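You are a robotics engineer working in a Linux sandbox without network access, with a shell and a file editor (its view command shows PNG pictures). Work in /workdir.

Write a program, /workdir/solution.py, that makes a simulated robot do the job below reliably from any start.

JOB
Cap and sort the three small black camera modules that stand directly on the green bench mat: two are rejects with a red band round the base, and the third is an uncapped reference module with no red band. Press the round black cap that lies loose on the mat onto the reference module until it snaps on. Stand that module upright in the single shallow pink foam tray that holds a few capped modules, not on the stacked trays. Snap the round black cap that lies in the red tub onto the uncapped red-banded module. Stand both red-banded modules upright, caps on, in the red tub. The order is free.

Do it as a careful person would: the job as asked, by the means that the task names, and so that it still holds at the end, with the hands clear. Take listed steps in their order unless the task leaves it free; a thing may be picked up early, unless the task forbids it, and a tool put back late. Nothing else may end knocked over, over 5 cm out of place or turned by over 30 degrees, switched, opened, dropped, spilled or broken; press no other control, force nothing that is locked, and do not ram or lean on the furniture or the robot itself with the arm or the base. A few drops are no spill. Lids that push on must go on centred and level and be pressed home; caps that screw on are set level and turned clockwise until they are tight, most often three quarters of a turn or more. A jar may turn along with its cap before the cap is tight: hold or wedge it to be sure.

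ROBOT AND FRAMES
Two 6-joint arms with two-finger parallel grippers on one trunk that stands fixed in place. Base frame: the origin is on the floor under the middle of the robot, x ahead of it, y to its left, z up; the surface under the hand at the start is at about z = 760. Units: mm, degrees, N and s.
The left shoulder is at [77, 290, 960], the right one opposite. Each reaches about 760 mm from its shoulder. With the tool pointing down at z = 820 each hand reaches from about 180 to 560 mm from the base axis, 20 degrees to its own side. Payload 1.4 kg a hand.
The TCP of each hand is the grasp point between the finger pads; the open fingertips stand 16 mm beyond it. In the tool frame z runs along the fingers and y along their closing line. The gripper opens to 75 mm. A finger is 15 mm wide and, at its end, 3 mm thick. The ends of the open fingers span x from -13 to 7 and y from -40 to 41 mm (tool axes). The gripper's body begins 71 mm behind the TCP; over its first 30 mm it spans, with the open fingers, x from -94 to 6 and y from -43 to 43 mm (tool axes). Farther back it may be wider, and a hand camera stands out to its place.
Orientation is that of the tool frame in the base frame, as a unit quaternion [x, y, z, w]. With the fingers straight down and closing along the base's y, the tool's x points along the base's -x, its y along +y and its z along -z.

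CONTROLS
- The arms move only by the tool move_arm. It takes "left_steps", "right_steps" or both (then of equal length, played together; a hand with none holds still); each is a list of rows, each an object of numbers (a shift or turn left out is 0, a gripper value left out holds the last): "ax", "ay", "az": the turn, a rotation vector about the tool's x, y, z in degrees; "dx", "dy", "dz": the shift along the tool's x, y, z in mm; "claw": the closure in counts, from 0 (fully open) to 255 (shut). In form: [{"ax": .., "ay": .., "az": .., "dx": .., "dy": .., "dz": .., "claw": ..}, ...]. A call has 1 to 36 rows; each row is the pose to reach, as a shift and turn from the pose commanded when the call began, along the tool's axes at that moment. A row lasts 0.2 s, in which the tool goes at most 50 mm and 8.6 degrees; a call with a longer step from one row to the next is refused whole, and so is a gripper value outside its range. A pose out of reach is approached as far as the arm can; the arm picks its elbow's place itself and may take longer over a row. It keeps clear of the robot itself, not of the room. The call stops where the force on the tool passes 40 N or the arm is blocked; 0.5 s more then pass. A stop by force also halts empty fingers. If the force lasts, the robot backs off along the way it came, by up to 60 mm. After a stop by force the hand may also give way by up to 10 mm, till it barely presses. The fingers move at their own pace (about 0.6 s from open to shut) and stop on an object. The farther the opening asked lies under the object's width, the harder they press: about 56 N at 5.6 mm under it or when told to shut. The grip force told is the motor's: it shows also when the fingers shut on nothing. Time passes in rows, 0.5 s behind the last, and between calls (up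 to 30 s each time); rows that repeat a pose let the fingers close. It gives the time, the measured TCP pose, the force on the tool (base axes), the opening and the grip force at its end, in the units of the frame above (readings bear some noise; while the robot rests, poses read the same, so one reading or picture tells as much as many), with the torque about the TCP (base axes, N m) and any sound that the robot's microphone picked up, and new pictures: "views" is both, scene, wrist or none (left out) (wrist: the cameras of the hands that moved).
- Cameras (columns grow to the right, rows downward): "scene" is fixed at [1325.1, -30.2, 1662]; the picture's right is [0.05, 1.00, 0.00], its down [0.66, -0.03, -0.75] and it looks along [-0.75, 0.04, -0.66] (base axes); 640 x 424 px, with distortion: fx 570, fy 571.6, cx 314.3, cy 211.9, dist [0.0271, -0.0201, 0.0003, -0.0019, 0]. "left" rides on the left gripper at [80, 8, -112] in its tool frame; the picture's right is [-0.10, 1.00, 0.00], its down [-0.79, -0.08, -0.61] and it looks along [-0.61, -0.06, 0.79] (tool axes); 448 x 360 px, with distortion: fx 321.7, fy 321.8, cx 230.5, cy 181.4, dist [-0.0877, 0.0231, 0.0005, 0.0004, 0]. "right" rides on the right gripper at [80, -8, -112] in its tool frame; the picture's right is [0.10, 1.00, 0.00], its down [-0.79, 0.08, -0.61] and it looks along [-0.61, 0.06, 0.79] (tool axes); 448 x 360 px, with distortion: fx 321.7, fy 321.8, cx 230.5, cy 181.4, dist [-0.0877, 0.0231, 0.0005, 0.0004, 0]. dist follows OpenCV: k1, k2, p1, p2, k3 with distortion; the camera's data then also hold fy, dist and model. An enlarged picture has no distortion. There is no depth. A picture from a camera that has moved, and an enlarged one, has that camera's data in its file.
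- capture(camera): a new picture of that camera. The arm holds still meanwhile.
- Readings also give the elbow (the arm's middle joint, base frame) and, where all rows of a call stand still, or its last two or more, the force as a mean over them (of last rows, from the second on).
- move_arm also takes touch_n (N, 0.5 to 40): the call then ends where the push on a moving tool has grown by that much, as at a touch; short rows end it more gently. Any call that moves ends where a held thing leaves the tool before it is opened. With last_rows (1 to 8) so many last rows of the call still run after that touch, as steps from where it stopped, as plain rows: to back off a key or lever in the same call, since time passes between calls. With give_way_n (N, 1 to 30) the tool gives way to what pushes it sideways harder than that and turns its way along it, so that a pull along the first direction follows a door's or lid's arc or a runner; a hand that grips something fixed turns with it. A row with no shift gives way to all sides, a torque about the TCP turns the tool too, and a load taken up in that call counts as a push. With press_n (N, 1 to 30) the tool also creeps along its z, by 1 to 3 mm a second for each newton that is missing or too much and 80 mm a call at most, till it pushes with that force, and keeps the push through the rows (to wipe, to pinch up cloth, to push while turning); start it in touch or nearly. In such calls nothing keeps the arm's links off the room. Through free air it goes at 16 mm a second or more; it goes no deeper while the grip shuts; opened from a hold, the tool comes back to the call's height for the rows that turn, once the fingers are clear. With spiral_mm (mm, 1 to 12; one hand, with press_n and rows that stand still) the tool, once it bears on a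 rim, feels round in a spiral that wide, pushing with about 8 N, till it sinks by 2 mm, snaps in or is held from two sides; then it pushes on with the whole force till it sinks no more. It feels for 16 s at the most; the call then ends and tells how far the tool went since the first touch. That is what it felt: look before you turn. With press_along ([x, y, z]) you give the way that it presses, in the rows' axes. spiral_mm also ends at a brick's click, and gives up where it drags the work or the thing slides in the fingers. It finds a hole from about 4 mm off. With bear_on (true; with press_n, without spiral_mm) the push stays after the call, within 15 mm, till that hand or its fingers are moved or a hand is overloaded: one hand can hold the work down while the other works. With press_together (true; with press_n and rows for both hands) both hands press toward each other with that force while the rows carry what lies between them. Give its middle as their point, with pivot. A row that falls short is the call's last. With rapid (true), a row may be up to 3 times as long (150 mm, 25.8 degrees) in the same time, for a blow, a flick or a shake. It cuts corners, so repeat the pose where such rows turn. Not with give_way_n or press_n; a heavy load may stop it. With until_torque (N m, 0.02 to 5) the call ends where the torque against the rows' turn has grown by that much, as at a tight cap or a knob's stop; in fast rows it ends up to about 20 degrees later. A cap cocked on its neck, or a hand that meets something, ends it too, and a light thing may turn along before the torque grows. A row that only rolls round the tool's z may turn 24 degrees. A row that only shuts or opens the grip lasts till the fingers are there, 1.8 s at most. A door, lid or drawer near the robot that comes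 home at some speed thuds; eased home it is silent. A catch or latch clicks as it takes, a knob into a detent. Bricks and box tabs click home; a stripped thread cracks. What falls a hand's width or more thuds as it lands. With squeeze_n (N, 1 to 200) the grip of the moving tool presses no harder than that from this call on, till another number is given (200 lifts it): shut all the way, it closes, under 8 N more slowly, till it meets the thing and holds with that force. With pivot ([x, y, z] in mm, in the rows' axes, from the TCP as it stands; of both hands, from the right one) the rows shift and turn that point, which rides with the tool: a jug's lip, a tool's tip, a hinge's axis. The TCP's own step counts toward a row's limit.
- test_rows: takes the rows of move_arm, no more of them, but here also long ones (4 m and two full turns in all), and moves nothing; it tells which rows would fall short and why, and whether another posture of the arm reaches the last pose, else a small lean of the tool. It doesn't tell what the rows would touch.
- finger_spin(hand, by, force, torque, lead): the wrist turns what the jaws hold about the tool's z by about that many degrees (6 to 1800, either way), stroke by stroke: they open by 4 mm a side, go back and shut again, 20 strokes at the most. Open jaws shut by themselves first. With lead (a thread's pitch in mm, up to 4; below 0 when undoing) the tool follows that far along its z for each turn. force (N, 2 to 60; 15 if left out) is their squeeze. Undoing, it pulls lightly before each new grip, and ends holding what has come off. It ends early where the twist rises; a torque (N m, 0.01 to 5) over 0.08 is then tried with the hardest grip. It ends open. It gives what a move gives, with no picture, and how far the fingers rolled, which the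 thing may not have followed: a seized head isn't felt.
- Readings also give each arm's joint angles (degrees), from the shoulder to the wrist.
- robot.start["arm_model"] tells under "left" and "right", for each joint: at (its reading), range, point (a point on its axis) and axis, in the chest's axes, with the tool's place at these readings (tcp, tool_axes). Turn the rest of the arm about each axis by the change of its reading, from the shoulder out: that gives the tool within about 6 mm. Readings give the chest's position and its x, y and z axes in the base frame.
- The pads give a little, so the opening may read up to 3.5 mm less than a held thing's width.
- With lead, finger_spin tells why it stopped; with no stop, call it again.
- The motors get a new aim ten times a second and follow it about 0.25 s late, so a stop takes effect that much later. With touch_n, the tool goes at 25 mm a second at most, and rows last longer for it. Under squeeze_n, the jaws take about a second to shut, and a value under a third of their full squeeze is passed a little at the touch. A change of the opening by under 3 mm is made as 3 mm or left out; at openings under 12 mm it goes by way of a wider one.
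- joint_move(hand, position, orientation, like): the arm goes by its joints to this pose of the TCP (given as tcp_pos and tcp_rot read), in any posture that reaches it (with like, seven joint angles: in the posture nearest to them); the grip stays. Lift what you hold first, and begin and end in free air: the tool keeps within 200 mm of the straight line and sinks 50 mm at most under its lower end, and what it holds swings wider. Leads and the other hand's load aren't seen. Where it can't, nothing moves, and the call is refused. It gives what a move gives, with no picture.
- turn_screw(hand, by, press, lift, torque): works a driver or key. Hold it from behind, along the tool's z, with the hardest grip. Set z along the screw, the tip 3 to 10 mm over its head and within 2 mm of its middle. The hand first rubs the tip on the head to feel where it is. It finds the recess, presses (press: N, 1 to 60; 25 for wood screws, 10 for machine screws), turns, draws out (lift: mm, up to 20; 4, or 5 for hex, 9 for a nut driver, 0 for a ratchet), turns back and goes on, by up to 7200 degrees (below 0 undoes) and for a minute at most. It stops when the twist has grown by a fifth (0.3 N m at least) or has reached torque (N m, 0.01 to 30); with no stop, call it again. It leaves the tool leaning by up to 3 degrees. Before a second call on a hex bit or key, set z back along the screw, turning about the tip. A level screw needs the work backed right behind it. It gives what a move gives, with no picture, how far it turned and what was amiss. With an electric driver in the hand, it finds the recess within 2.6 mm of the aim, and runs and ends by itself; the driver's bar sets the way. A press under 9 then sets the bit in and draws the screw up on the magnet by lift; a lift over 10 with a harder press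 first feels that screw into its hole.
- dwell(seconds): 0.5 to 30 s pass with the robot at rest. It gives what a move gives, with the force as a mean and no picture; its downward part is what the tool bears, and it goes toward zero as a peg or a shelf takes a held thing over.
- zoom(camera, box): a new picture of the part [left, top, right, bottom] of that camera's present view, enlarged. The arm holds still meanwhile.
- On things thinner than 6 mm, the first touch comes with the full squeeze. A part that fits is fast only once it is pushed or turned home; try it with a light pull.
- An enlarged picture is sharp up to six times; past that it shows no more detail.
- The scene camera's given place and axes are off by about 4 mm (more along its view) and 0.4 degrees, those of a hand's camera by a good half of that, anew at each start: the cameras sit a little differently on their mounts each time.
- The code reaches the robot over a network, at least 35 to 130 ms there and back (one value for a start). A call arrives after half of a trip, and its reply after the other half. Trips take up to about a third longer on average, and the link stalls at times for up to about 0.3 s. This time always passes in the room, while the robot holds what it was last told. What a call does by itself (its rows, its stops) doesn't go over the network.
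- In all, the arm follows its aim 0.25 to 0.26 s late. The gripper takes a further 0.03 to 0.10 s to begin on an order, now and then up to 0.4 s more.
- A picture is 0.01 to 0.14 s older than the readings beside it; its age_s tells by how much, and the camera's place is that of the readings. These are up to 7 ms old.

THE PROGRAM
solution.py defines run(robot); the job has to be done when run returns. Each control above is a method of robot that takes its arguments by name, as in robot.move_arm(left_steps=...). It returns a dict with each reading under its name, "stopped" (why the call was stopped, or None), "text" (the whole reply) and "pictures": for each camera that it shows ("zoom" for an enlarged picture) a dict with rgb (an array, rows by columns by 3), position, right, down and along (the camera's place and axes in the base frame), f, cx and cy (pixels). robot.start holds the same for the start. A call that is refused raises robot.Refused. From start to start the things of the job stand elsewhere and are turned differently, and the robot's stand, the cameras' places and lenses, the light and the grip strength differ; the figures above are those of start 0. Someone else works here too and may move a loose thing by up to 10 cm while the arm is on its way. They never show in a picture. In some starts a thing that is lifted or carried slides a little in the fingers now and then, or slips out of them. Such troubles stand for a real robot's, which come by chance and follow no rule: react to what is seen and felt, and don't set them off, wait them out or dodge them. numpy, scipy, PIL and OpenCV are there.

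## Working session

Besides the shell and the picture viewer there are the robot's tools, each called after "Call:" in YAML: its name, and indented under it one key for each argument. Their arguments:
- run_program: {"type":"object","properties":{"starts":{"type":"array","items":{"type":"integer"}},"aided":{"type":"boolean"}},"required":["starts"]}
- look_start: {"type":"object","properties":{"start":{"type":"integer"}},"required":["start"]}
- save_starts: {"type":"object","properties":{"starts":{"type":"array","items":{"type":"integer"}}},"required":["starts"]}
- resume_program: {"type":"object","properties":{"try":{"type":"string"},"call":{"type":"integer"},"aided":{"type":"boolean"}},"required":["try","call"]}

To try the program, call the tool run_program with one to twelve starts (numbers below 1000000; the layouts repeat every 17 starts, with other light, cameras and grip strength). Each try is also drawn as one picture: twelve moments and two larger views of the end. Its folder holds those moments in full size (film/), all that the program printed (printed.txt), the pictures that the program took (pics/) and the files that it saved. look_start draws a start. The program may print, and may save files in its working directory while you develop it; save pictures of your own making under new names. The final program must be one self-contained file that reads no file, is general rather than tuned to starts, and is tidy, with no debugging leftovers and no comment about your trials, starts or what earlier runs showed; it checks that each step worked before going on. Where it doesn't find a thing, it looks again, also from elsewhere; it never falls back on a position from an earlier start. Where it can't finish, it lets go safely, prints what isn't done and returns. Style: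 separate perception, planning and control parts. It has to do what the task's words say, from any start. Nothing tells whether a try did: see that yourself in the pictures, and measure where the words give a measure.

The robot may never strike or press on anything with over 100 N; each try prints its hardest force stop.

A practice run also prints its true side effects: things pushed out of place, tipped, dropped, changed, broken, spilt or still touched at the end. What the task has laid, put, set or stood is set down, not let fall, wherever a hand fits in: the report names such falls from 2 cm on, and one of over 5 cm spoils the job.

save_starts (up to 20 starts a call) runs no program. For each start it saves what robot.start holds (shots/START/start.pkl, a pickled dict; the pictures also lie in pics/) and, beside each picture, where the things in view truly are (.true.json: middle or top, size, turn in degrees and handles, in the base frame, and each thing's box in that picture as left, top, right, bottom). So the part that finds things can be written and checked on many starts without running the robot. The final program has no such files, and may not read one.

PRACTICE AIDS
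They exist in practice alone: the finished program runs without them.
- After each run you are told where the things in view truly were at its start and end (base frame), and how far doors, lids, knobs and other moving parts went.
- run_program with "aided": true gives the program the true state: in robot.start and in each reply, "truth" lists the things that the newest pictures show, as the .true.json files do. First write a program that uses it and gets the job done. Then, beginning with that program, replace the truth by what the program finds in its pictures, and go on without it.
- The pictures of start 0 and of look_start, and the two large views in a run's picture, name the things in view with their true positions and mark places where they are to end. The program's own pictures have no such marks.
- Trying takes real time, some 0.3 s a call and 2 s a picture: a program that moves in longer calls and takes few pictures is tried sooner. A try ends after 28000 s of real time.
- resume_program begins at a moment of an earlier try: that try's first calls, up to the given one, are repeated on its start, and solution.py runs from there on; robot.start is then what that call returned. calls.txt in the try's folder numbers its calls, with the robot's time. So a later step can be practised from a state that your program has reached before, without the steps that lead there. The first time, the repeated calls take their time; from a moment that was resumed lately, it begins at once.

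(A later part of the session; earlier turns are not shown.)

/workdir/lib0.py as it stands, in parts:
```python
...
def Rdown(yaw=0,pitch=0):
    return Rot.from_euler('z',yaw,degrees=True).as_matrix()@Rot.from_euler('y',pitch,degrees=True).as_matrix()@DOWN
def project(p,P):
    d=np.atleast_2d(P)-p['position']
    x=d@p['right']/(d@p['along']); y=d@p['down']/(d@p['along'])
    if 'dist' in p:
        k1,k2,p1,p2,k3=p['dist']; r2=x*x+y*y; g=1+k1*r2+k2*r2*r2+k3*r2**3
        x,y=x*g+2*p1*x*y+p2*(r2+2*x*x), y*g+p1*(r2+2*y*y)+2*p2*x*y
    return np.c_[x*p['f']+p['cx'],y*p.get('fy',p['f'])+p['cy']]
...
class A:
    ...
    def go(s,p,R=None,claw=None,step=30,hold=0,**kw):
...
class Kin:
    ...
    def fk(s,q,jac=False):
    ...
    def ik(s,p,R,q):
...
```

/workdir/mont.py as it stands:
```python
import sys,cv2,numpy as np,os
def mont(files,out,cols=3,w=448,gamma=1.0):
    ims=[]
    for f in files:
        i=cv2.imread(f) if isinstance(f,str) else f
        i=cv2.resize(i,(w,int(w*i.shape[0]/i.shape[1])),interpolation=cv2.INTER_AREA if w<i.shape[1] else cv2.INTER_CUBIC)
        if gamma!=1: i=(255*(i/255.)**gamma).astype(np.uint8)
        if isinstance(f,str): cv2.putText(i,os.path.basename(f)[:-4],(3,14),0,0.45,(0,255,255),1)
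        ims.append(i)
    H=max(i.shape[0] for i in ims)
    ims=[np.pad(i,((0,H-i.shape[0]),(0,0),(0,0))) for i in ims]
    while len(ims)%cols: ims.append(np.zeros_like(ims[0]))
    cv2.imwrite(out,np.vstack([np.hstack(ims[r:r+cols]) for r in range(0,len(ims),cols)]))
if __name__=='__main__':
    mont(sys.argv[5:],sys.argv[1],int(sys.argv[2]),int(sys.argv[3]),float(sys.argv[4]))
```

View /workdir/tmp/a.png

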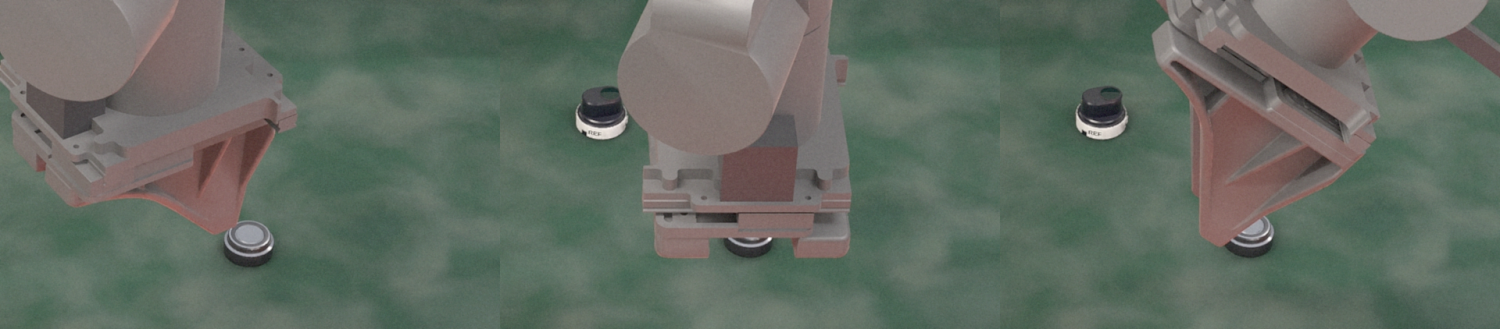

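View /workdir/tmp/b.png

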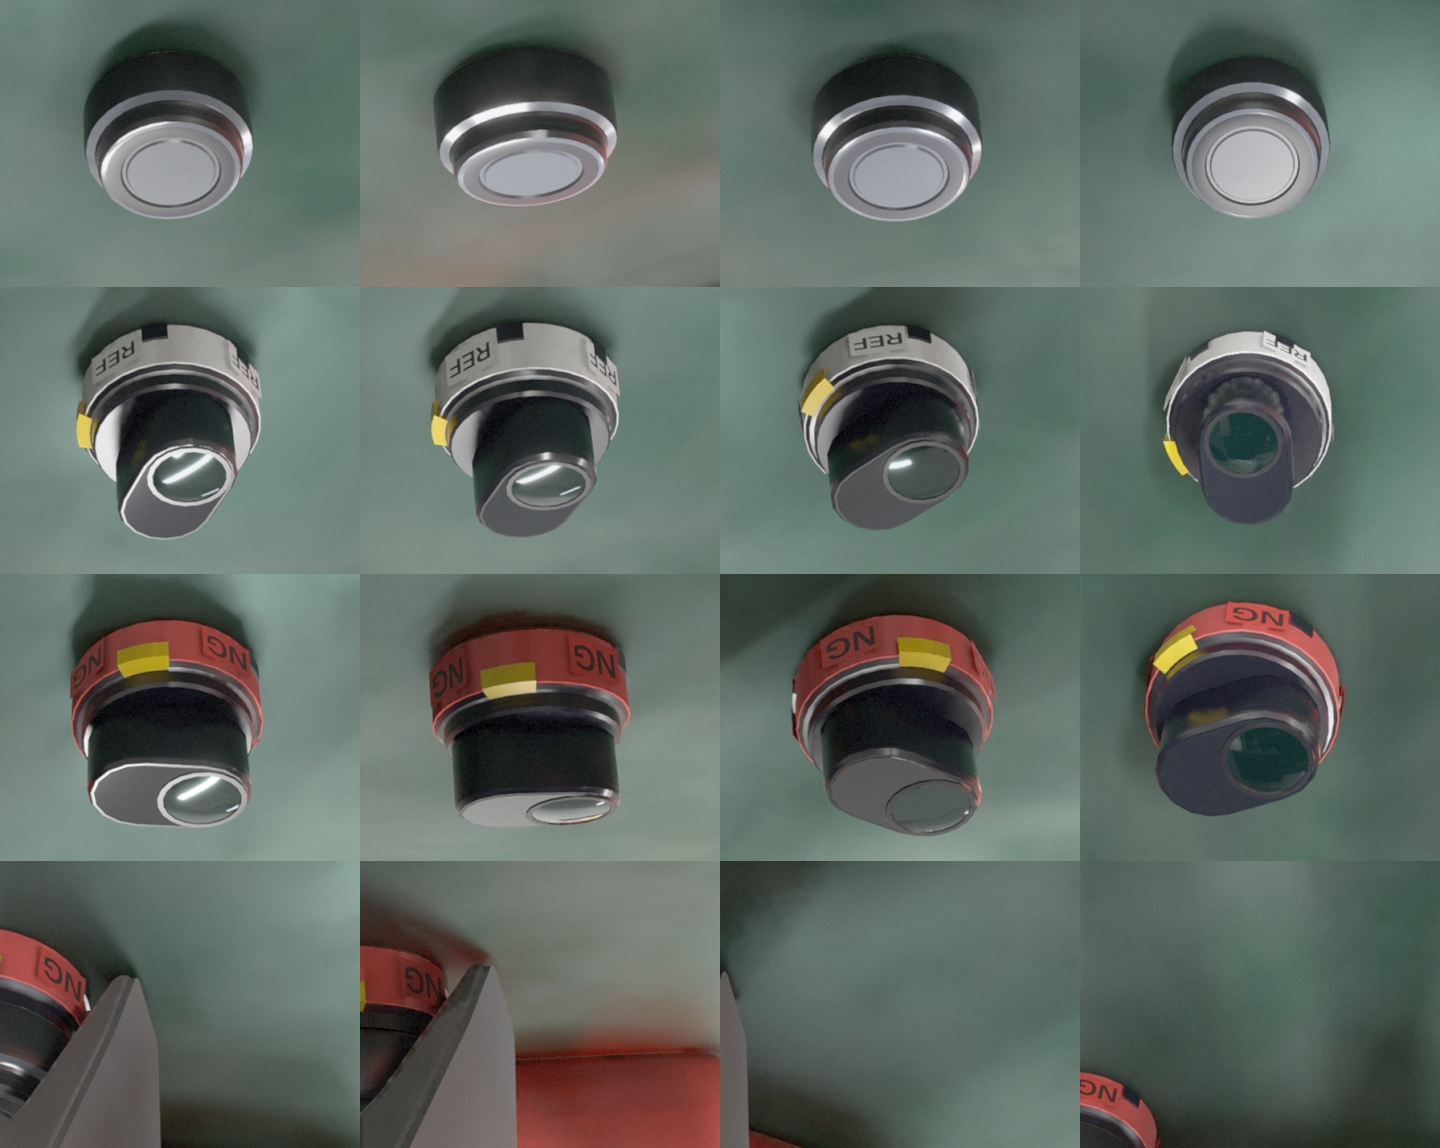

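```bash
cd /workdir; python3 - <<'E'
exec(open('/workdir/lib0.py').read())
P,D,s=pickle.load(open('runs/004_start0/log.pkl','rb'))
r=[p[1]['reading'] for p in P if p[0]=='ref'][1]
print(r['text']); print([k for k in r.keys()])
K=Kin(s,'left')
np.set_printoptions(suppress=True,precision=2,linewidth=200)
# estimate the true command offset from mean
Rm=Rot.from_quat([d[2]['left_tcp_rot'] for d in D]).mean().as_matrix()
off=np.mean([np.array(d[2]['left_tcp_pos'])-d[0] for d in D],0)
dR=Rm@D[0][1].T
for cp,cR,o in D:
    q=np.array(o['left_joint angles'])[K.J]
    p=np.array([380,110,850])+off+dR@(cp-[380,110,850])
    qc,e=K.ik(p,Rm,q)
    print(cp-[380,110,850],np.array(o['left_tcp_pos'])-off-[380,110,850],q,q-qc)
E
```

```text
time_s: 27.9
left_tcp_pos: [264.5, 89.2, 821.1]
left_tcp_rot: [0.373, 0.878, -0.117, 0.276]
left_wrist_force: [3.3, -5.2, 0.1]
left_ft_torque: [0.1, 0.07, 0.0]
left_width: 75.0
left_finger_force: 0.1
left_joint angles: [45.8, -0.8, 0.0, 150.3, -4.5, 89.8, -0.2]
left_elbow: [70.9, 287.8, 1224.1]
left hand out of reach, approached as far as the arm can: row 2 (row 2: the arm would meet the robot's body; short by 0.0 mm and 3.0 degrees)
right_tcp_pos: [329.9, -330.0, 948.0]
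right_tcp_rot: [0.001, 1.0, 0.0, -0.007]
right_wrist_force: [4.6, -0.2, 0.2]
right_ft_torque: [-0.02, 0.04, -0.03]
right_width: 75.0
right_finger_force: 0.0
right_joint angles: [-5.4, 10.6, 0.0, 100.4, 69.8, 90.1, -5.3]
right_elbow: [128.0, -305.9, 1218.9]
left joints allow a turn about the tool's z of: [50.0, 0.0]
chest position: [0.0, -0.1, 960.0]
chest axes: [[1.0, 0.0, 0.0], [0.0, 1.0, 0.0], [0.0, 0.0, 1.0]]
['stopped', 'text', 'time_s', 'left_tcp_pos', 'left_tcp_rot', 'left_wrist_force', 'left_ft_torque', 'left_width', 'left_finger_force', 'left_joint angles', 'left_elbow', 'left hand out of reach, approached as far as the arm can', 'right_tcp_pos', 'right_tcp_rot', 'right_wrist_force', 'right_ft_torque', 'right_width', 'right_finger_force', 'right_joint angles', 'right_elbow', "left joints allow a turn about the tool's z of", 'chest position', 'chest axes', 'pictures']
[2. 0. 0.] [ 1.55 -1.42 -3.65] [ 31.7  28.6 111.7  24.3  92.6   0.7] [ 0.22  0.84 -0.46  0.08 -0.02 -0.  ]
[4. 0. 0.] [ 2.05 -0.02 -3.65] [ 31.5  28.6 111.7  24.4  92.6   0.7] [0.19 0.51 0.   0.05 0.02 0.15]
[6. 0. 0.] [ 3.15 -0.02 -2.85] [ 31.4  28.6 111.5  24.4  92.6   0.7] [ 0.25  0.18  0.27 -0.08  0.06  0.31]
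[8. 0. 0.] [ 6.65 -0.72 -1.05] [ 31.2  28.6 111.   24.4  92.6   0.6] [ 0.21 -0.15  0.23 -0.21  0.11  0.36]
[10.  0.  0.] [10.15 -1.42  1.15] [ 31.   28.7 110.4  24.7  92.6   0.4] [ 0.17 -0.38  0.1  -0.04  0.15  0.32]
[12.  0.  0.] [11.25 -0.82  1.25] [ 30.9  28.7 110.2  24.7  92.6   0.3] [ 0.22 -0.71  0.37 -0.18  0.2   0.37]
[13.  0.  0.] [12.55 -0.12  1.45] [ 30.7  28.8 110.1  24.7  92.6   0.1] [ 0.1  -0.77  0.51 -0.24  0.22  0.24]
[14.  0.  0.] [13.65 -0.12  1.35] [ 30.6  29.  109.8  24.8  92.6   0. ] [ 0.08 -0.74  0.45 -0.21  0.24  0.22]
[12.  0.  0.] [13.45 -0.32  1.35] [ 30.7  28.9 109.8  24.8  92.6   0. ] [ 0.02 -0.51 -0.03 -0.08  0.2   0.07]
[10.  0.  0.] [13.25 -0.62  1.35] [ 30.7  28.9 109.8  24.8  92.6   0. ] [-0.13 -0.18 -0.5   0.06  0.15 -0.08]
[8. 0. 0.] [10.75  0.38 -0.05] [ 30.8  28.9 110.2  24.8  92.6   0. ] [-0.19  0.15 -0.57  0.19  0.11 -0.24]
[6. 0. 0.] [ 8.75  1.28 -1.05] [ 30.8  28.9 110.6  24.8  92.6   0. ] [-0.35  0.48 -0.63  0.32  0.06 -0.39]
[4. 0. 0.] [ 6.15  1.78 -1.15] [ 31.   28.6 111.   24.8  92.6   0.1] [-0.31  0.51 -0.7   0.45  0.02 -0.45]
[2. 0. 0.] [ 3.35  2.48 -1.65] [ 31.1  28.3 111.6  24.8  92.6   0.2] [-0.38  0.54 -0.56  0.58 -0.02 -0.5 ]
[0. 0. 0.] [ 0.75  2.88 -2.45] [ 31.3  28.  112.3  24.4  92.6   0.3] [-0.34  0.56 -0.31  0.3  -0.07 -0.56]
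[-2.  0.  0.] [-0.75  2.08 -1.65] [ 31.5  27.7 112.6  24.4  92.6   0.5] [-0.31  0.59 -0.47  0.42 -0.11 -0.52]
[-4.  0.  0.] [-2.55  2.58 -1.85] [ 31.5  27.4 113.   24.2  92.6   0.6] [-0.48  0.62 -0.52  0.34 -0.16 -0.59]
[-5.  0.  0.] [-4.05  1.48 -0.65] [ 31.8  27.1 113.3  24.2  92.6   0.8] [-0.26  0.48 -0.44  0.4  -0.18 -0.47]
[-6.  0.  0.] [-6.15  2.18 -2.25] [ 31.9  27.1 113.8  24.   92.6   0.9] [-0.25  0.64 -0.17  0.25 -0.21 -0.45]
[-4.  0.  0.] [-5.95  2.48 -2.25] [ 31.8  27.1 113.8  24.   92.6   0.9] [-0.18  0.32  0.28  0.14 -0.16 -0.29]
[-2.  0.  0.] [-5.25  2.08 -2.05] [ 31.8  27.1 113.6  24.   92.6   0.9] [-0.01 -0.01  0.53  0.02 -0.11 -0.12]
[0. 0. 0.] [-1.45  0.68  0.25] [ 31.7  27.1 113.   24.   92.6   0.8] [ 0.06 -0.34  0.39 -0.1  -0.07 -0.06]
[0. 2. 0.] [-0.85  1.18  0.35] [ 31.5  27.1 113.   24.   92.6   0.8] [ 0.12 -0.12  0.11 -0.02  0.    0.19]
[0. 4. 0.] [-0.35  2.48  0.45] [ 31.3  27.1 113.   24.   92.6   0.7] [ 0.19  0.09 -0.17  0.05  0.08  0.35]
[0. 6. 0.] [1.05 4.48 0.55] [ 30.9  27.1 113.   24.   92.6   0.3] [ 0.06  0.3  -0.44  0.12  0.15  0.21]
[0. 8. 0.] [ 0.25  6.78 -0.55] [ 30.8  27.1 113.3  24.   92.6   0.2] [ 0.23  0.51 -0.41  0.19  0.23  0.37]
[ 0. 10.  0.] [-1.25  9.38 -1.65] [ 30.5  27.  113.7  23.9  92.6  -0.1] [ 0.21  0.62 -0.28  0.16  0.3   0.34]
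[ 0. 12.  0.] [-0.35 10.88 -0.85] [ 30.3  26.8 113.8  23.9  92.6  -0.3] [ 0.28  0.63 -0.44  0.23  0.38  0.4 ]
[ 0. 13.  0.] [-0.45 12.78 -1.05] [ 30.1  26.7 114.   23.9  92.5  -0.5] [ 0.22  0.63 -0.37  0.26  0.31  0.33]
[ 0. 14.  0.] [-2.05 14.08 -1.15] [ 30.1  26.4 114.5  23.7  92.5  -0.5] [0.36 0.43 0.   0.09 0.35 0.47]
[ 0. 12.  0.] [-2.25 13.28 -1.15] [ 30.2  26.4 114.5  23.7  92.6  -0.5] [0.18 0.23 0.26 0.03 0.38 0.2 ]
[ 0. 10.  0.] [-2.75 12.68 -1.15] [ 30.3  26.4 114.5  23.7  92.6  -0.5] [ 0.01  0.02  0.52 -0.04  0.3  -0.06]
[0. 8. 0.] [-1.15 10.18  0.25] [ 30.5  26.4 114.1  23.7  92.6  -0.4] [-0.07 -0.19  0.39 -0.11  0.23 -0.23]
[0. 6. 0.] [-0.35  8.18  1.35] [ 30.7  26.4 113.8  23.8  92.6  -0.3] [-0.14 -0.4   0.36 -0.08  0.15 -0.39]
[0. 4. 0.] [-1.35  5.98  1.35] [ 31.   26.4 113.8  23.8  92.6   0. ] [-0.11 -0.61  0.63 -0.15  0.08 -0.35]
[0. 2. 0.] [0.25 3.18 2.65] [ 31.3  26.5 113.4  23.8  92.6   0.3] [-0.08 -0.72  0.51 -0.22  0.   -0.31]
[0. 0. 0.] [0.85 1.38 2.85] [ 31.4  26.8 112.9  24.   92.6   0.4] [-0.24 -0.64  0.29 -0.1  -0.07 -0.46]
[ 0. -2.  0.] [ 0.55 -0.62  2.25] [ 31.7  27.  112.8  24.   92.6   0.7] [-0.21 -0.65  0.47 -0.18 -0.14 -0.42]
[ 0. -4.  0.] [ 1.15 -3.02  1.85] [ 31.9  27.3 112.4  24.   92.6   0.9] [-0.27 -0.57  0.35 -0.26 -0.21 -0.47]
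[ 0. -5.  0.] [ 1.05 -4.42  2.65] [ 32.1  27.3 112.1  24.2  92.6   1.1] [-0.2  -0.68  0.2  -0.1  -0.25 -0.4 ]
[ 0. -6.  0.] [ 0.45 -5.22  2.35] [ 32.3  27.3 112.1  24.2  92.6   1.2] [-0.13 -0.79  0.34 -0.14 -0.29 -0.43]
[ 0. -4.  0.] [ 0.75 -4.82  2.35] [ 32.2  27.3 112.1  24.2  92.6   1.2] [ 0.03 -0.57  0.05 -0.06 -0.21 -0.17]
[ 0. -2.  0.] [ 1.25 -3.82  2.45] [ 32.   27.3 112.1  24.2  92.6   1.2] [ 0.09 -0.35 -0.23  0.02 -0.14  0.08]
[0. 0. 0.] [ 2.05 -2.62  2.45] [ 31.8  27.3 112.2  24.2  92.6   1.1] [ 0.16 -0.14 -0.41  0.1  -0.07  0.24]
[0. 0. 2.] [ 1.85 -2.42  2.55] [ 31.8  27.3 112.2  24.2  92.6   1.1] [ 0.15  0.06 -0.18 -0.34 -0.07  0.23]
[0. 0. 4.] [ 0.15 -0.92  2.45] [ 31.7  27.3 112.2  24.8  92.6   1. ] [ 0.03  0.26  0.07 -0.18 -0.08  0.12]
[0. 0. 6.] [-0.95 -0.22  2.55] [ 31.7  27.3 112.1  25.1  92.6   1. ] [ 0.02  0.45  0.21 -0.31 -0.08  0.1 ]
[0. 0. 8.] [-1.75 -0.42  3.05] [ 31.8  27.2 111.9  25.7  92.6   1.1] [ 0.11  0.54  0.26 -0.15 -0.08  0.19]
[ 0.  0. 10.] [-1.65  0.08  4.75] [ 31.7  27.1 111.8  26.   92.6   1. ] [ 0.    0.63  0.41 -0.29 -0.08  0.08]
[ 0.  0. 12.] [-2.15 -0.12  6.35] [ 31.8  26.8 111.7  26.4  92.6   1. ] [ 0.09  0.51  0.56 -0.33 -0.09  0.07]
[ 0.  0. 13.] [-2.15 -0.02  6.95] [ 31.8  26.7 111.7  26.4  92.6   1. ] [ 0.08  0.5   0.69 -0.55 -0.09  0.07]
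[ 0.  0. 14.] [-2.25  0.08  7.25] [ 31.8  26.7 111.6  26.6  92.6   1. ] [ 0.08  0.59  0.72 -0.56 -0.09  0.06]
[ 0.  0. 12.] [-2.15  0.08  7.25] [ 31.8  26.7 111.6  26.5  92.6   1. ] [ 0.09  0.41  0.46 -0.23 -0.09  0.07]
[ 0.  0. 10.] [-2.05  0.08  7.15] [ 31.8  26.7 111.6  26.5  92.6   1. ] [ 0.1   0.23  0.21  0.21 -0.08  0.08]
[0. 0. 8.] [-0.75 -0.42  7.05] [ 31.7  26.7 111.6  26.2  92.6   1. ] [ 0.01  0.04 -0.04  0.35 -0.08  0.09]
[0. 0. 6.] [ 1.45 -1.92  7.45] [ 31.7  26.8 111.7  25.5  92.6   1. ] [ 0.02 -0.05 -0.19  0.09 -0.08  0.1 ]
[0. 0. 4.] [ 2.25 -2.42  6.85] [ 31.8  26.8 111.8  25.1  92.6   1. ] [ 0.13 -0.24 -0.33  0.12 -0.08  0.12]
[0. 0. 2.] [ 1.95 -1.92  6.05] [ 31.7  26.8 112.   24.9  92.6   1. ] [ 0.05 -0.44 -0.38  0.36 -0.07  0.13]
[0. 0. 0.] [ 1.95 -1.82  5.05] [ 31.7  26.8 112.3  24.4  92.6   1. ] [ 0.06 -0.64 -0.31  0.3  -0.07  0.14]
[ 0.  0. -2.] [ 1.25 -1.52  3.85] [ 31.7  26.8 112.6  24.1  92.6   1. ] [ 0.07 -0.84 -0.25  0.44 -0.07  0.15]
[ 0.  0. -4.] [ 1.65 -1.72  0.75] [ 31.7  27.2 112.8  23.4  92.6   1. ] [ 0.08 -0.64 -0.28  0.17 -0.06  0.16]
[ 0.  0. -5.] [ 1.45 -1.32  0.25] [ 31.7  27.2 113.   23.2  92.6   1. ] [ 0.09 -0.75 -0.19  0.19 -0.06  0.16]
[ 0.  0. -6.] [ 1.35 -1.32  0.15] [ 31.7  27.2 113.   23.2  92.6   1. ] [ 0.09 -0.85 -0.31  0.41 -0.06  0.17]
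[ 0.  0. -4.] [ 1.25 -1.52  0.25] [ 31.7  27.2 113.   23.2  92.6   1. ] [ 0.08 -0.64 -0.08 -0.03 -0.06  0.16]
[ 0.  0. -2.] [ 0.45 -0.92  0.25] [ 31.7  27.2 113.   23.5  92.6   1. ] [ 0.07 -0.44  0.15 -0.16 -0.07  0.15]
[0. 0. 0.] [-0.75 -0.02  0.45] [ 31.7  27.2 112.9  23.9  92.6   1. ] [ 0.06 -0.24  0.29 -0.2  -0.07  0.14]
[0. 0. 0.] [-0.35 -0.22  0.65] [ 31.7  27.2 112.9  23.9  92.6   1. ] [ 0.06 -0.24  0.29 -0.2  -0.07  0.14]
```

```bash
cd /workdir; python3 - <<'E'
import pickle,cv2,numpy as np
from mont import mont
P,D,s=pickle.load(open('runs/004_start0/log.pkl','rb'))
Z=[p[1]['rgb'][:,:,::-1] for p in P[3:] if 'full' not in p[0]]
mont([Z[0][30:300,70:340].copy(),Z[1][30:300,70:340].copy(),Z[4][25:325,60:360].copy(),Z[9][40:340,60:360].copy()],'tmp/b.png',2,640,0.6)
E
```

```text
(no output)
```

View /workdir/tmp/b.png

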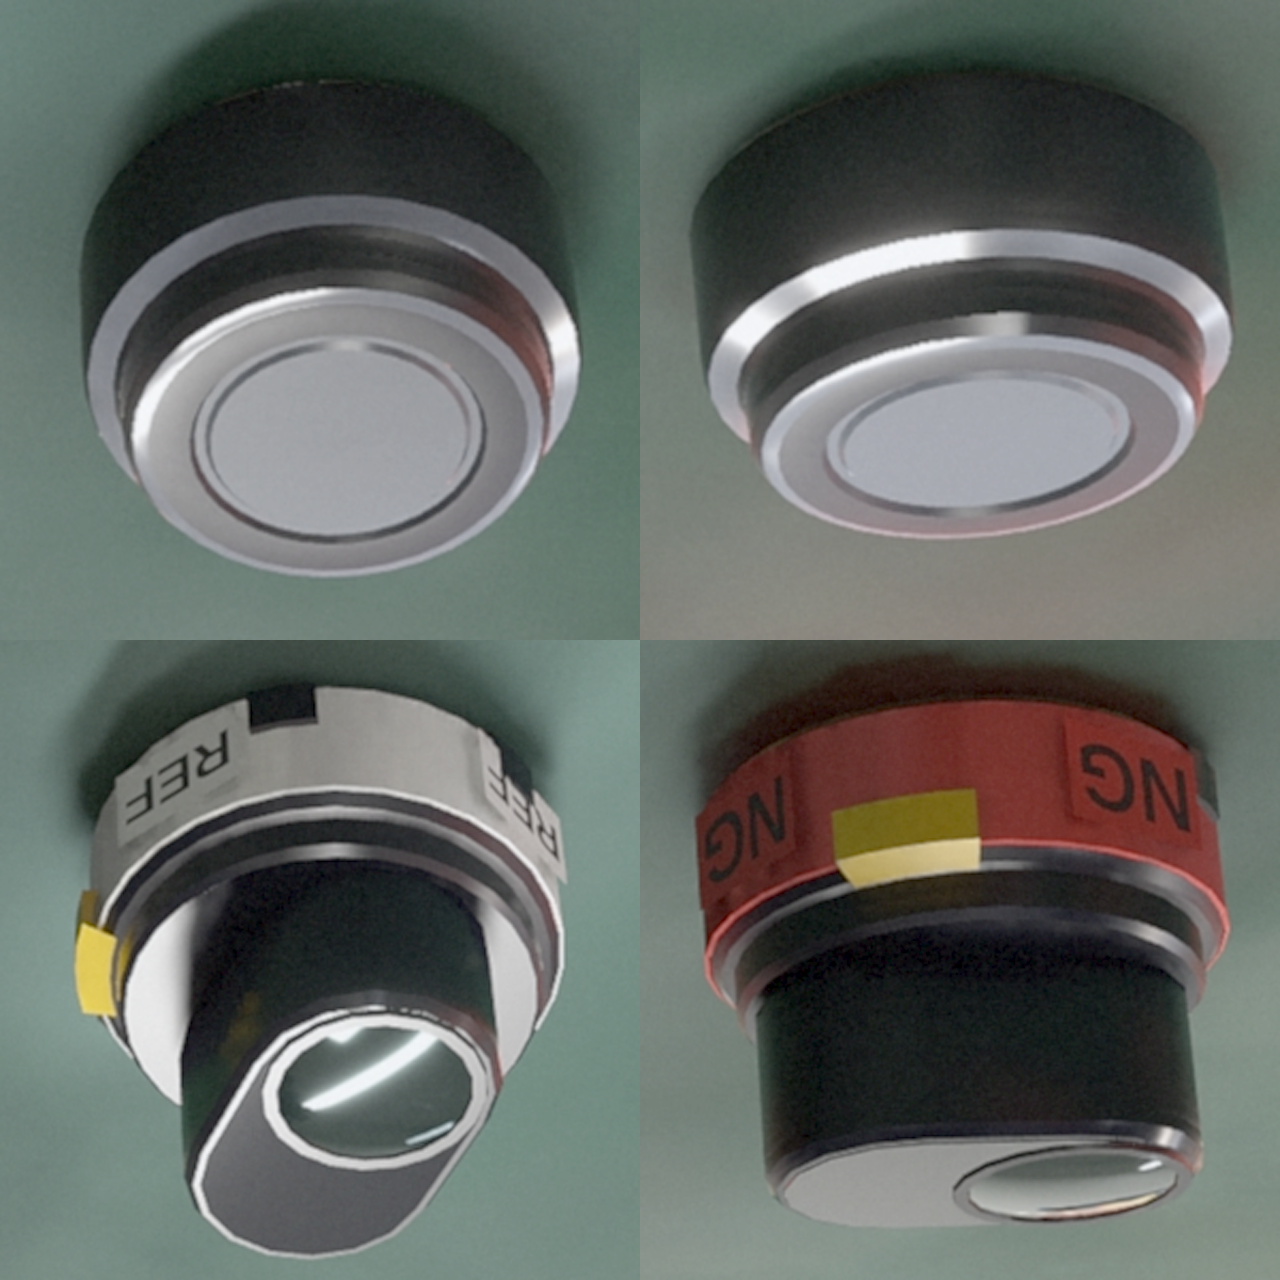

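```bash
cd /workdir; python3 - <<'E'
exec(open('/workdir/lib0.py').read())
P,D,s=pickle.load(open('runs/004_start0/log.pkl','rb'))
K=Kin(s,'left')
np.set_printoptions(suppress=True,precision=2,linewidth=200)
Rm=Rot.from_quat([d[2]['left_tcp_rot'] for d in D]).mean().as_matrix()
off=np.mean([np.array(d[2]['left_tcp_pos'])-d[0] for d in D],0)
dR=Rm@D[0][1].T
E=[];T=[]
for cp,cR,o in D:
    q=np.array(o['left_joint angles'])[K.J]
    p=np.array([380,110,850])+off+dR@(cp-[380,110,850])
    qc,e=K.ik(p,Rm,q)
    _,_,J=K.fk(q,True); J=J.copy(); J[:3]*=180/np.pi/1000
    E.append(np.radians(q-qc)); T.append(J.T@np.r_[o['left_wrist_force'],o['left_ft_torque']])
E=np.array(E);T=np.array(T)
for j in range(6):
    a=np.polyfit(E[:,j],T[:,j],1); print(j,a,np.corrcoef(E[:,j],T[:,j])[0,1],T[:,j].std())
for r in (250,350,450):
  q,_=K.ik(np.array([60+r,300,790.]),Rdown(),K.q0); _,_,J=K.fk(q,True); J=J.copy(); J[:3]*=180/np.pi/1000
  C=J@np.diag(1/np.array([80,80,80,10,10,10.]))@J.T
  print(r,q,C[:3,2]*1000,np.degrees(C[3:,2]),'| x',C[:3,0]*1000,'| y',C[:3,1]*1000)
E
```

```text
0 [32.52  0.05] 0.42278579177095216 0.24332187679026232
1 [-0.18  0.08] -0.0034133765701132965 0.4691075472265336
2 [118.02  -0.06] 0.7539609073255589 1.0371777222343639
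3 [-82.24  -0.02] -0.5238104882730704 0.669604437023253
4 [-6.98 -0.04] -0.1640631778269885 0.11760808601564794
5 [10.09  0.02] 0.7929979497869196 0.0640749612252794
250 [ -0.02  20.8  127.37  31.82  90.    -0.01] [0.14 0.   1.09] [ 0.   -0.01  0.  ] | x [8.31 0.   0.14] | y [0.   3.74 0.  ]
350 [-0.02 38.02 98.84 43.14 90.   -0.01] [0.44 0.   1.9 ] [ 0.  -0.1  0. ] | x [7.92 0.   0.44] | y [0.   4.49 0.  ]
450 [-0.02 60.22 57.52 62.27 90.   -0.01] [0.61 0.   3.01] [ 0.  -0.2  0. ] | x [ 7.27 -0.    0.61] | y [-0.    5.49  0.  ]
```

```bash
cd /workdir; cat > vis0.py <<'E'
import numpy as np, cv2
from scipy.spatial.transform import Rotation as Rot
def unit(v): 
    v=np.asarray(v,float); return v/np.linalg.norm(v,axis=-1,keepdims=True)
class Cam:
    def __init__(s,p):
        s.p=p; s.rgb=p['rgb']; s.c=np.array(p['position'],float)
        s.R=Rot.from_matrix(np.array([p['right'],p['down'],p['along']]).T).as_matrix()
        s.f=np.array([p['f'],p.get('fy',p['f'])]); s.pp=np.array([p['cx'],p['cy']])
        s._t={}
    def proj(s,P):
        d=(P-s.c)@s.R; return d[...,:2]/d[...,2:]*s.f+s.pp
    def tone(s,sig):
        if sig not in s._t:
            s._t[sig]=cv2.GaussianBlur(np.log(s.rgb.astype(np.float32)+25),(0,0),sig)
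        return s._t[sig]
def frame(pos,axis,cam):
    e1=cam.c-pos; e1=unit(e1-axis*(e1@axis)); return np.c_[e1,np.cross(axis,e1),axis]
def samples(rings,solid,pos,axis,cam,n=64,limbs=()):
    F=frame(pos,axis,cam); eye=(cam.c-pos)@F
    th=(np.arange(n)+.5)*2*np.pi/n
    P=[];T=[];I=[]
    for i,(r,z) in enumerate(rings):
        P.append(np.c_[r*np.cos(th),r*np.sin(th),np.full(n,z)]); T.append(np.c_[-np.sin(th),np.cos(th),0*th]); I.append(np.full(n,i))
    for i,j in limbs:
        for sg in (-1,1):
            t=np.linspace(.2,.8,4); r=rings[i][0]*(1-t)+rings[j][0]*t; z=rings[i][1]*(1-t)+rings[j][1]*t
            a=sg*np.arccos(r/eye[0]); P.append(np.c_[r*np.cos(a),r*np.sin(a),z]); T.append(np.tile([0,0,1.],(4,1))); I.append(np.full(4,100+i))
    P=np.vstack(P);T=np.vstack(T);I=np.concatenate(I)
    Q=P[:,None]+unit(eye-P)[:,None]*np.array([.5,1,2,3,4.5,6,8,10,13,16,20,24,28,33])[:,None]
    s=np.array(solid); rr=np.interp(Q[...,2],s[:,1],s[:,0],left=0,right=0)
    vis=~(np.hypot(Q[...,0],Q[...,1])<rr-.12).any(1)
    return P[vis]@F.T+pos,T[vis]@F.T,I[vis],P[vis],F
def measure(cam,P,T,reach,sig):
    uv=cam.proj(P); t=unit(cam.proj(P+T*.1)-uv); nrm=np.c_[-t[:,1],t[:,0]]
    k=np.arange(-np.ceil(reach)-2,np.ceil(reach)+2.01,.5)
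    prof=0
    for a in (-1.5,0,1.5):
        X=(uv[:,None]+nrm[:,None]*k[:,None]+t[:,None]*a).astype(np.float32)
        prof=prof+cv2.remap(cam.tone(sig),X[...,0],X[...,1],cv2.INTER_LINEAR,borderMode=cv2.BORDER_REPLICATE)/3
    g=np.linalg.norm(prof[:,2:]-prof[:,:-2],axis=2); k=k[1:-1]
    pk=(g[:,1:-1]>=g[:,2:])&(g[:,1:-1]>g[:,:-2]); k1=k[1:-1]
    sc=np.where(pk&(np.abs(k1)<=reach),np.sqrt(g[:,1:-1])*np.exp(-.5*(k1/(.6*reach))**2),0)
    j=sc.argmax(1); r=np.arange(len(j)); a,b,c=g[r,j],g[r,j+1],g[r,j+2]
    off=k1[j]+.5*.5*(a-c)/np.minimum(a-2*b+c,-1e-9)
    st=np.where(sc[r,j]>0,b*sig,0)
    return uv,nrm,np.where(st>0,off,0),st
def fit(cam,rings,solid,pos,axis,limbs=(),reaches=(1.2,.9,.7,.5,.4,.3,.3,.25,.25),axis_sd=5.,n=64):
    pos=np.array(pos,float); axis=unit(axis); a0=axis.copy()
    for rm in reaches:
        ppm=cam.f[0]/((pos-cam.c)@cam.R[:,2]); reach=max(rm*ppm,1.5); sig=.8 if reach<4 else 1.3
        P,T,I,L,F=samples(rings,solid,pos,axis,cam,n,limbs)
        uv,nrm,off,st=measure(cam,P,T,reach,sig)
        J=[]
        for d in np.eye(3): J.append(((cam.proj(P+d*.01)-uv)*nrm).sum(1)/.01)
        for d in F.T[:2]: J.append(((cam.proj(P+np.cross(d,P-pos)*1e-3)-uv)*nrm).sum(1)/1e-3)
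        J=np.array(J).T; w0=st**2/(st**2+.03**2); x=np.zeros(5)
        pr=np.cross(axis,a0)@F[:,:2]; H0=np.diag([1e-3]*3+[1/np.radians(axis_sd)**2]*2)
        for it in range(4):
            w=w0/(1+((off-J@x)/(reach*(.6 if it==0 else .3)))**2)**2
            x=np.linalg.solve(J.T@(J*w[:,None])+H0,J.T@(w*off)+H0@np.r_[0,0,0,pr])
        pos=pos+x[:3]; axis=Rot.from_rotvec(F[:,:2]@x[3:]).apply(axis)
    return pos,axis,dict(uv=uv,nrm=nrm,off=off-J@x,w=w,I=I,J=J,P=P,L=L,F=F,st=st,ppm=ppm,score=w.mean())
def coarse(cam,rings,solid,pos,axis,rad=15,limbs=(),top=3):
    ppm=cam.f[0]/((pos-cam.c)@cam.R[:,2]); s=min(1,3/ppm)
    im=cv2.resize(cam.tone(.8),None,fx=s,fy=s,interpolation=cv2.INTER_AREA)
    gx=cv2.Sobel(im,cv2.CV_32F,1,0)/8; gy=cv2.Sobel(im,cv2.CV_32F,0,1)/8
    xx=(gx*gx).sum(2); yy=(gy*gy).sum(2); xy=(gx*gy).sum(2); e=xx+yy+.03**2
    A=(xx-yy)/e; B=2*xy/e
    P,T,I,L,F=samples(rings,solid,pos,axis,cam,48,limbs)
    uv=cam.proj(P); t=unit(cam.proj(P+T*.1)-uv); nx,ny=-t[:,1],t[:,0]
    m=int(rad*ppm*s); pad=m+200; A=np.pad(A,pad);B=np.pad(B,pad); S=np.zeros((2*m+1,2*m+1),np.float32)
    for (u,v),a,b in zip(np.round((uv+.5)*s-.5).astype(int)+pad,nx*nx-ny*ny,2*nx*ny):
        S+=a*A[v-m:v+m+1,u-m:u+m+1]+b*B[v-m:v+m+1,u-m:u+m+1]
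    S/=len(uv); out=[]
    for _ in range(top):
        j,i=np.unravel_index(S.argmax(),S.shape)
        out.append((pos+cam.R[:,:2]@np.array([i-m,j-m])/s/ppm,float(S[j,i]))); cv2.circle(S,(int(i),int(j)),4,-1,-1)
    return out
def draw(cam,infos,k=2):
    im=cv2.resize((255*(cam.rgb[:,:,::-1]/255.)**.6).astype(np.uint8),None,fx=k,fy=k,interpolation=cv2.INTER_CUBIC)
    for d in infos:
        for p,w in zip(d['uv'],d['w']):
            cv2.circle(im,tuple(int(x) for x in np.round(((p+.5)*k-.5)*8)),10,(0,255,0) if w>.3 else (0,0,255),-1,cv2.LINE_AA,3)
    return im
CAP=[(12,.2),(11.9,6.9),(10.4,7.6),(10.1,10.2),(9.2,11),(6.7,11)]
def capsolid(R): return [(R[0][0],R[0][1]),R[1],R[2],R[3],R[4]]
MOD=[(12.5,0),(12.5,6.3),(11.3,9.8)]
def modsolid(R): return [R[0],R[1],(R[2][0],R[1][1]+.05),R[2],(10,R[2][1]+.6),(10,20)]
E
python3 - <<'E'
import pickle
from vis0 import *
from mont import mont
np.set_printoptions(suppress=True,precision=3,linewidth=200)
P,D,s=pickle.load(open('runs/004_start0/log.pkl','rb'))
ims=[]
for tag,p in P:
    if tag not in('cap','ref','ng'): continue
    cam=Cam(p); pos=np.array({'cap':[360,150,760.],'ref':[267,84,760.],'ng':[376,-73,760.]}[tag])
    R,S,lim=(CAP,capsolid(CAP),[(0,1)]) if tag=='cap' else (MOD,modsolid(MOD),[(0,1)])
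    res=[fit(cam,R,S,c,[0,0,1],lim) for c,_ in coarse(cam,R,S,pos,np.array([0,0,1.]),15,lim)]
    res.sort(key=lambda r:-r[2]['score']); r=res[0]
    print(tag,r[0]-pos,np.degrees(r[1][:2]),[round(x[2]['score'],2) for x in res])
    ims.append(draw(cam,[r[2]]))
mont(ims,'tmp/b.png',4,400)
E
```

```text
cap [-4.663  0.552  3.554] [2.357 2.201] [np.float64(0.41), np.float64(0.3), np.float64(0.16)]
cap [-2.646 -0.401 -0.088] [0.215 2.295] [np.float64(0.3), np.float64(0.29), np.float64(0.15)]
cap [-4.15  -0.773  4.567] [-0.277  1.769] [np.float64(0.41), np.float64(0.27), np.float64(0.19)]
cap [-2.616  1.618  3.59 ] [-0.036 -1.18 ] [np.float64(0.3), np.float64(0.28), np.float64(0.21)]
ref [-2.004 -0.136  3.373] [ 1.072 -0.394] [np.float64(0.38), np.float64(0.3), np.float64(0.25)]
ref [-2.    -1.1    2.227] [1.117 0.343] [np.float64(0.38), np.float64(0.22), np.float64(0.19)]
ref [-4.32  -0.187  5.322] [ 5.223 -1.018] [np.float64(0.38), np.float64(0.23), np.float64(0.23)]
ref [-1.797  1.929  5.242] [-0.847 -1.964] [np.float64(0.37), np.float64(0.31), np.float64(0.22)]
ng [-0.865 -1.724  1.629] [ 0.739 -4.208] [np.float64(0.31), np.float64(0.25), np.float64(0.24)]
ng [ 0.109 -2.088  2.569] [ 1.657 -0.929] [np.float64(0.33), np.float64(0.33), np.float64(0.2)]
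ng [-2.259 -0.946  4.38 ] [2.058 1.802] [np.float64(0.4), np.float64(0.27), np.float64(0.22)]
ng [-2.356 -3.075  2.026] [-0.292 -1.64 ] [np.float64(0.32), np.float64(0.25), np.float64(0.24)]
```

View /workdir/tmp/b.png

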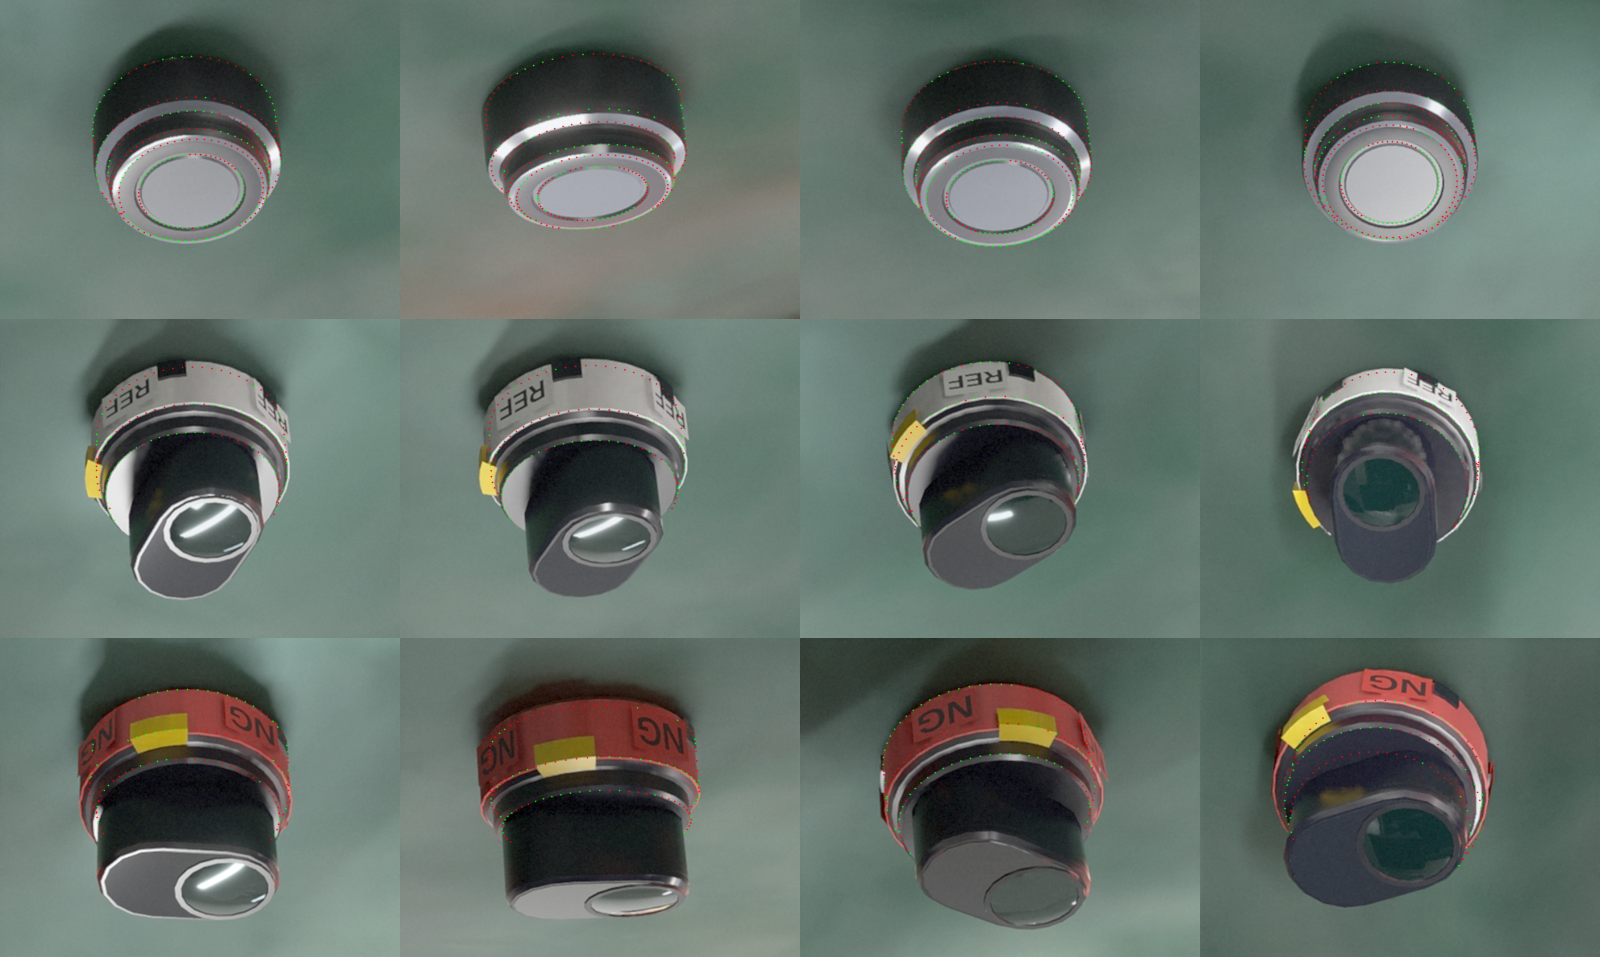

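```bash
cd /workdir; cat >> lib0.py <<'E'
PICS=[]
def zoomat(robot,cam,pic,P,half,tag,**kw):
    u,v=project(pic,P)[0]; H,W=pic['rgb'].shape[:2]; hv=half*H/W
    u=np.clip(u,half,W-half); v=np.clip(v,hv,H-hv)
    o=robot.zoom(camera=cam,box=[int(u-half),int(v-hv),int(u+half),int(v+hv)])
    z=o['pictures']['zoom']; z.update(kw); z['cam']=cam; PICS.append((tag,z)); return z
def things(s):
    T=s['truth']; out={}
    caps=[t for t in T if t['name']=='round cap']
    for t in T:
        c=t.get('centre')
        if t['name']=='reference module': out['ref']=np.r_[c[:2],760.]
        if t['name'].startswith('red-banded'):
            k='ngcap' if any(np.hypot(*(np.array(x['centre'])-c)[:2])<3 for x in caps) else 'ng'
            out[k]=np.r_[c[:2],760.]
        if t['name']=='round cap' and c[2]<768: out['cap']=np.r_[c[:2],760.]
        if t['name']=='round cap' and 768<c[2]<772: out['tubcap']=np.r_[c[:2],764.]
    return out
def bearing(side,P): return np.degrees(np.arctan2(P[1]-(300 if side=='left' else -300),P[0]-60))
E
cat lib0.py > solution.py; cat >> solution.py <<'E'
def run(robot):
    s=robot.start; sc=s['pictures']['scene']; T=things(s)
    arms={k:A(robot,k) for k in('left','right')}
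    park={'left':[300,330,950],'right':[300,-330,950]}
    for k,a in arms.items(): a.go(park[k],Rdown())
    o=robot.capture(camera='scene'); PICS.append(('scene_full',o['pictures']['scene']))
    for name,P in T.items(): zoomat(robot,'scene',sc,P+[0,0,10],53,name,true=P)
    rng=np.random.default_rng(int(sum(T['ref'])))
    for side,names in(('left',['cap','ref']),('right',['ng','ngcap','tubcap'])):
        a=arms[side]
        for name in names:
            P=T[name]; yaw=bearing(side,P); r=np.hypot(P[0]-60,abs(P[1]-(300 if side=='left' else -300)))
            if r>450: continue
            a.go(P+[0,0,120],Rdown(yaw))
            for pitch,dy,h in ((0,0,52),(0,35,52),(-25,0,58),(-12,-30,55)):
                R=Rdown(yaw+dy,pitch)
                o=a.go(P+[0,0,h+(12 if name=='tubcap' else 0)],R,claw=100,views='wrist')
                if 'out of reach' in o['text']: print(o['text']); return
                zoomat(robot,side,o['pictures'][side],P+[0,0,8],45,name,true=P,reading={k:v for k,v in o.items() if k!='pictures'})
            a.go(P+[0,0,120],Rdown(yaw))
        a.go(park[side],Rdown())
    a=arms['left']; P=T['cap']; yaw=bearing('left',P); R=Rdown(yaw); K=Kin(s,'left')
    a.go(P+[0,0,120],R)
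    tang=np.array([-np.sin(np.radians(yaw)),np.cos(np.radians(yaw)),0])
    for i in range(10):
        tgt=P+[0,0,40]+(0 if i<4 else rng.uniform(-1.5,1.5,3))
        q,_=K.ik(tgt+[0,0,22],R,K.q0); p1,R1=K.fk(q+[1.2,0,0,0,1.4,1.4])
        a.go(p1,R1,hold=1); a.go(tgt+[0,0,14],R,step=5); o=a.go(tgt,R,step=5,views='wrist')
        zoomat(robot,'left',o['pictures']['left'],P+[0,0,8],45,'cap',true=P,reading={k:v for k,v in o.items() if k!='pictures'},tgt=tgt)
    a.go(P+[0,0,120],R)
    for d in ([0,0,0],[0,0,3],[0,20,0]):
        p=P+[0,0,120]+d
        o=robot.joint_move(hand='left',position=list(map(float,p)),orientation=list(map(float,Rot.from_matrix(R).as_quat())))
        print('jm',np.array(o['left_tcp_pos'])-p,o['time_s'])
    pickle.dump((PICS,s),open('log.pkl','wb'))
E
```

```text
(no output)
```

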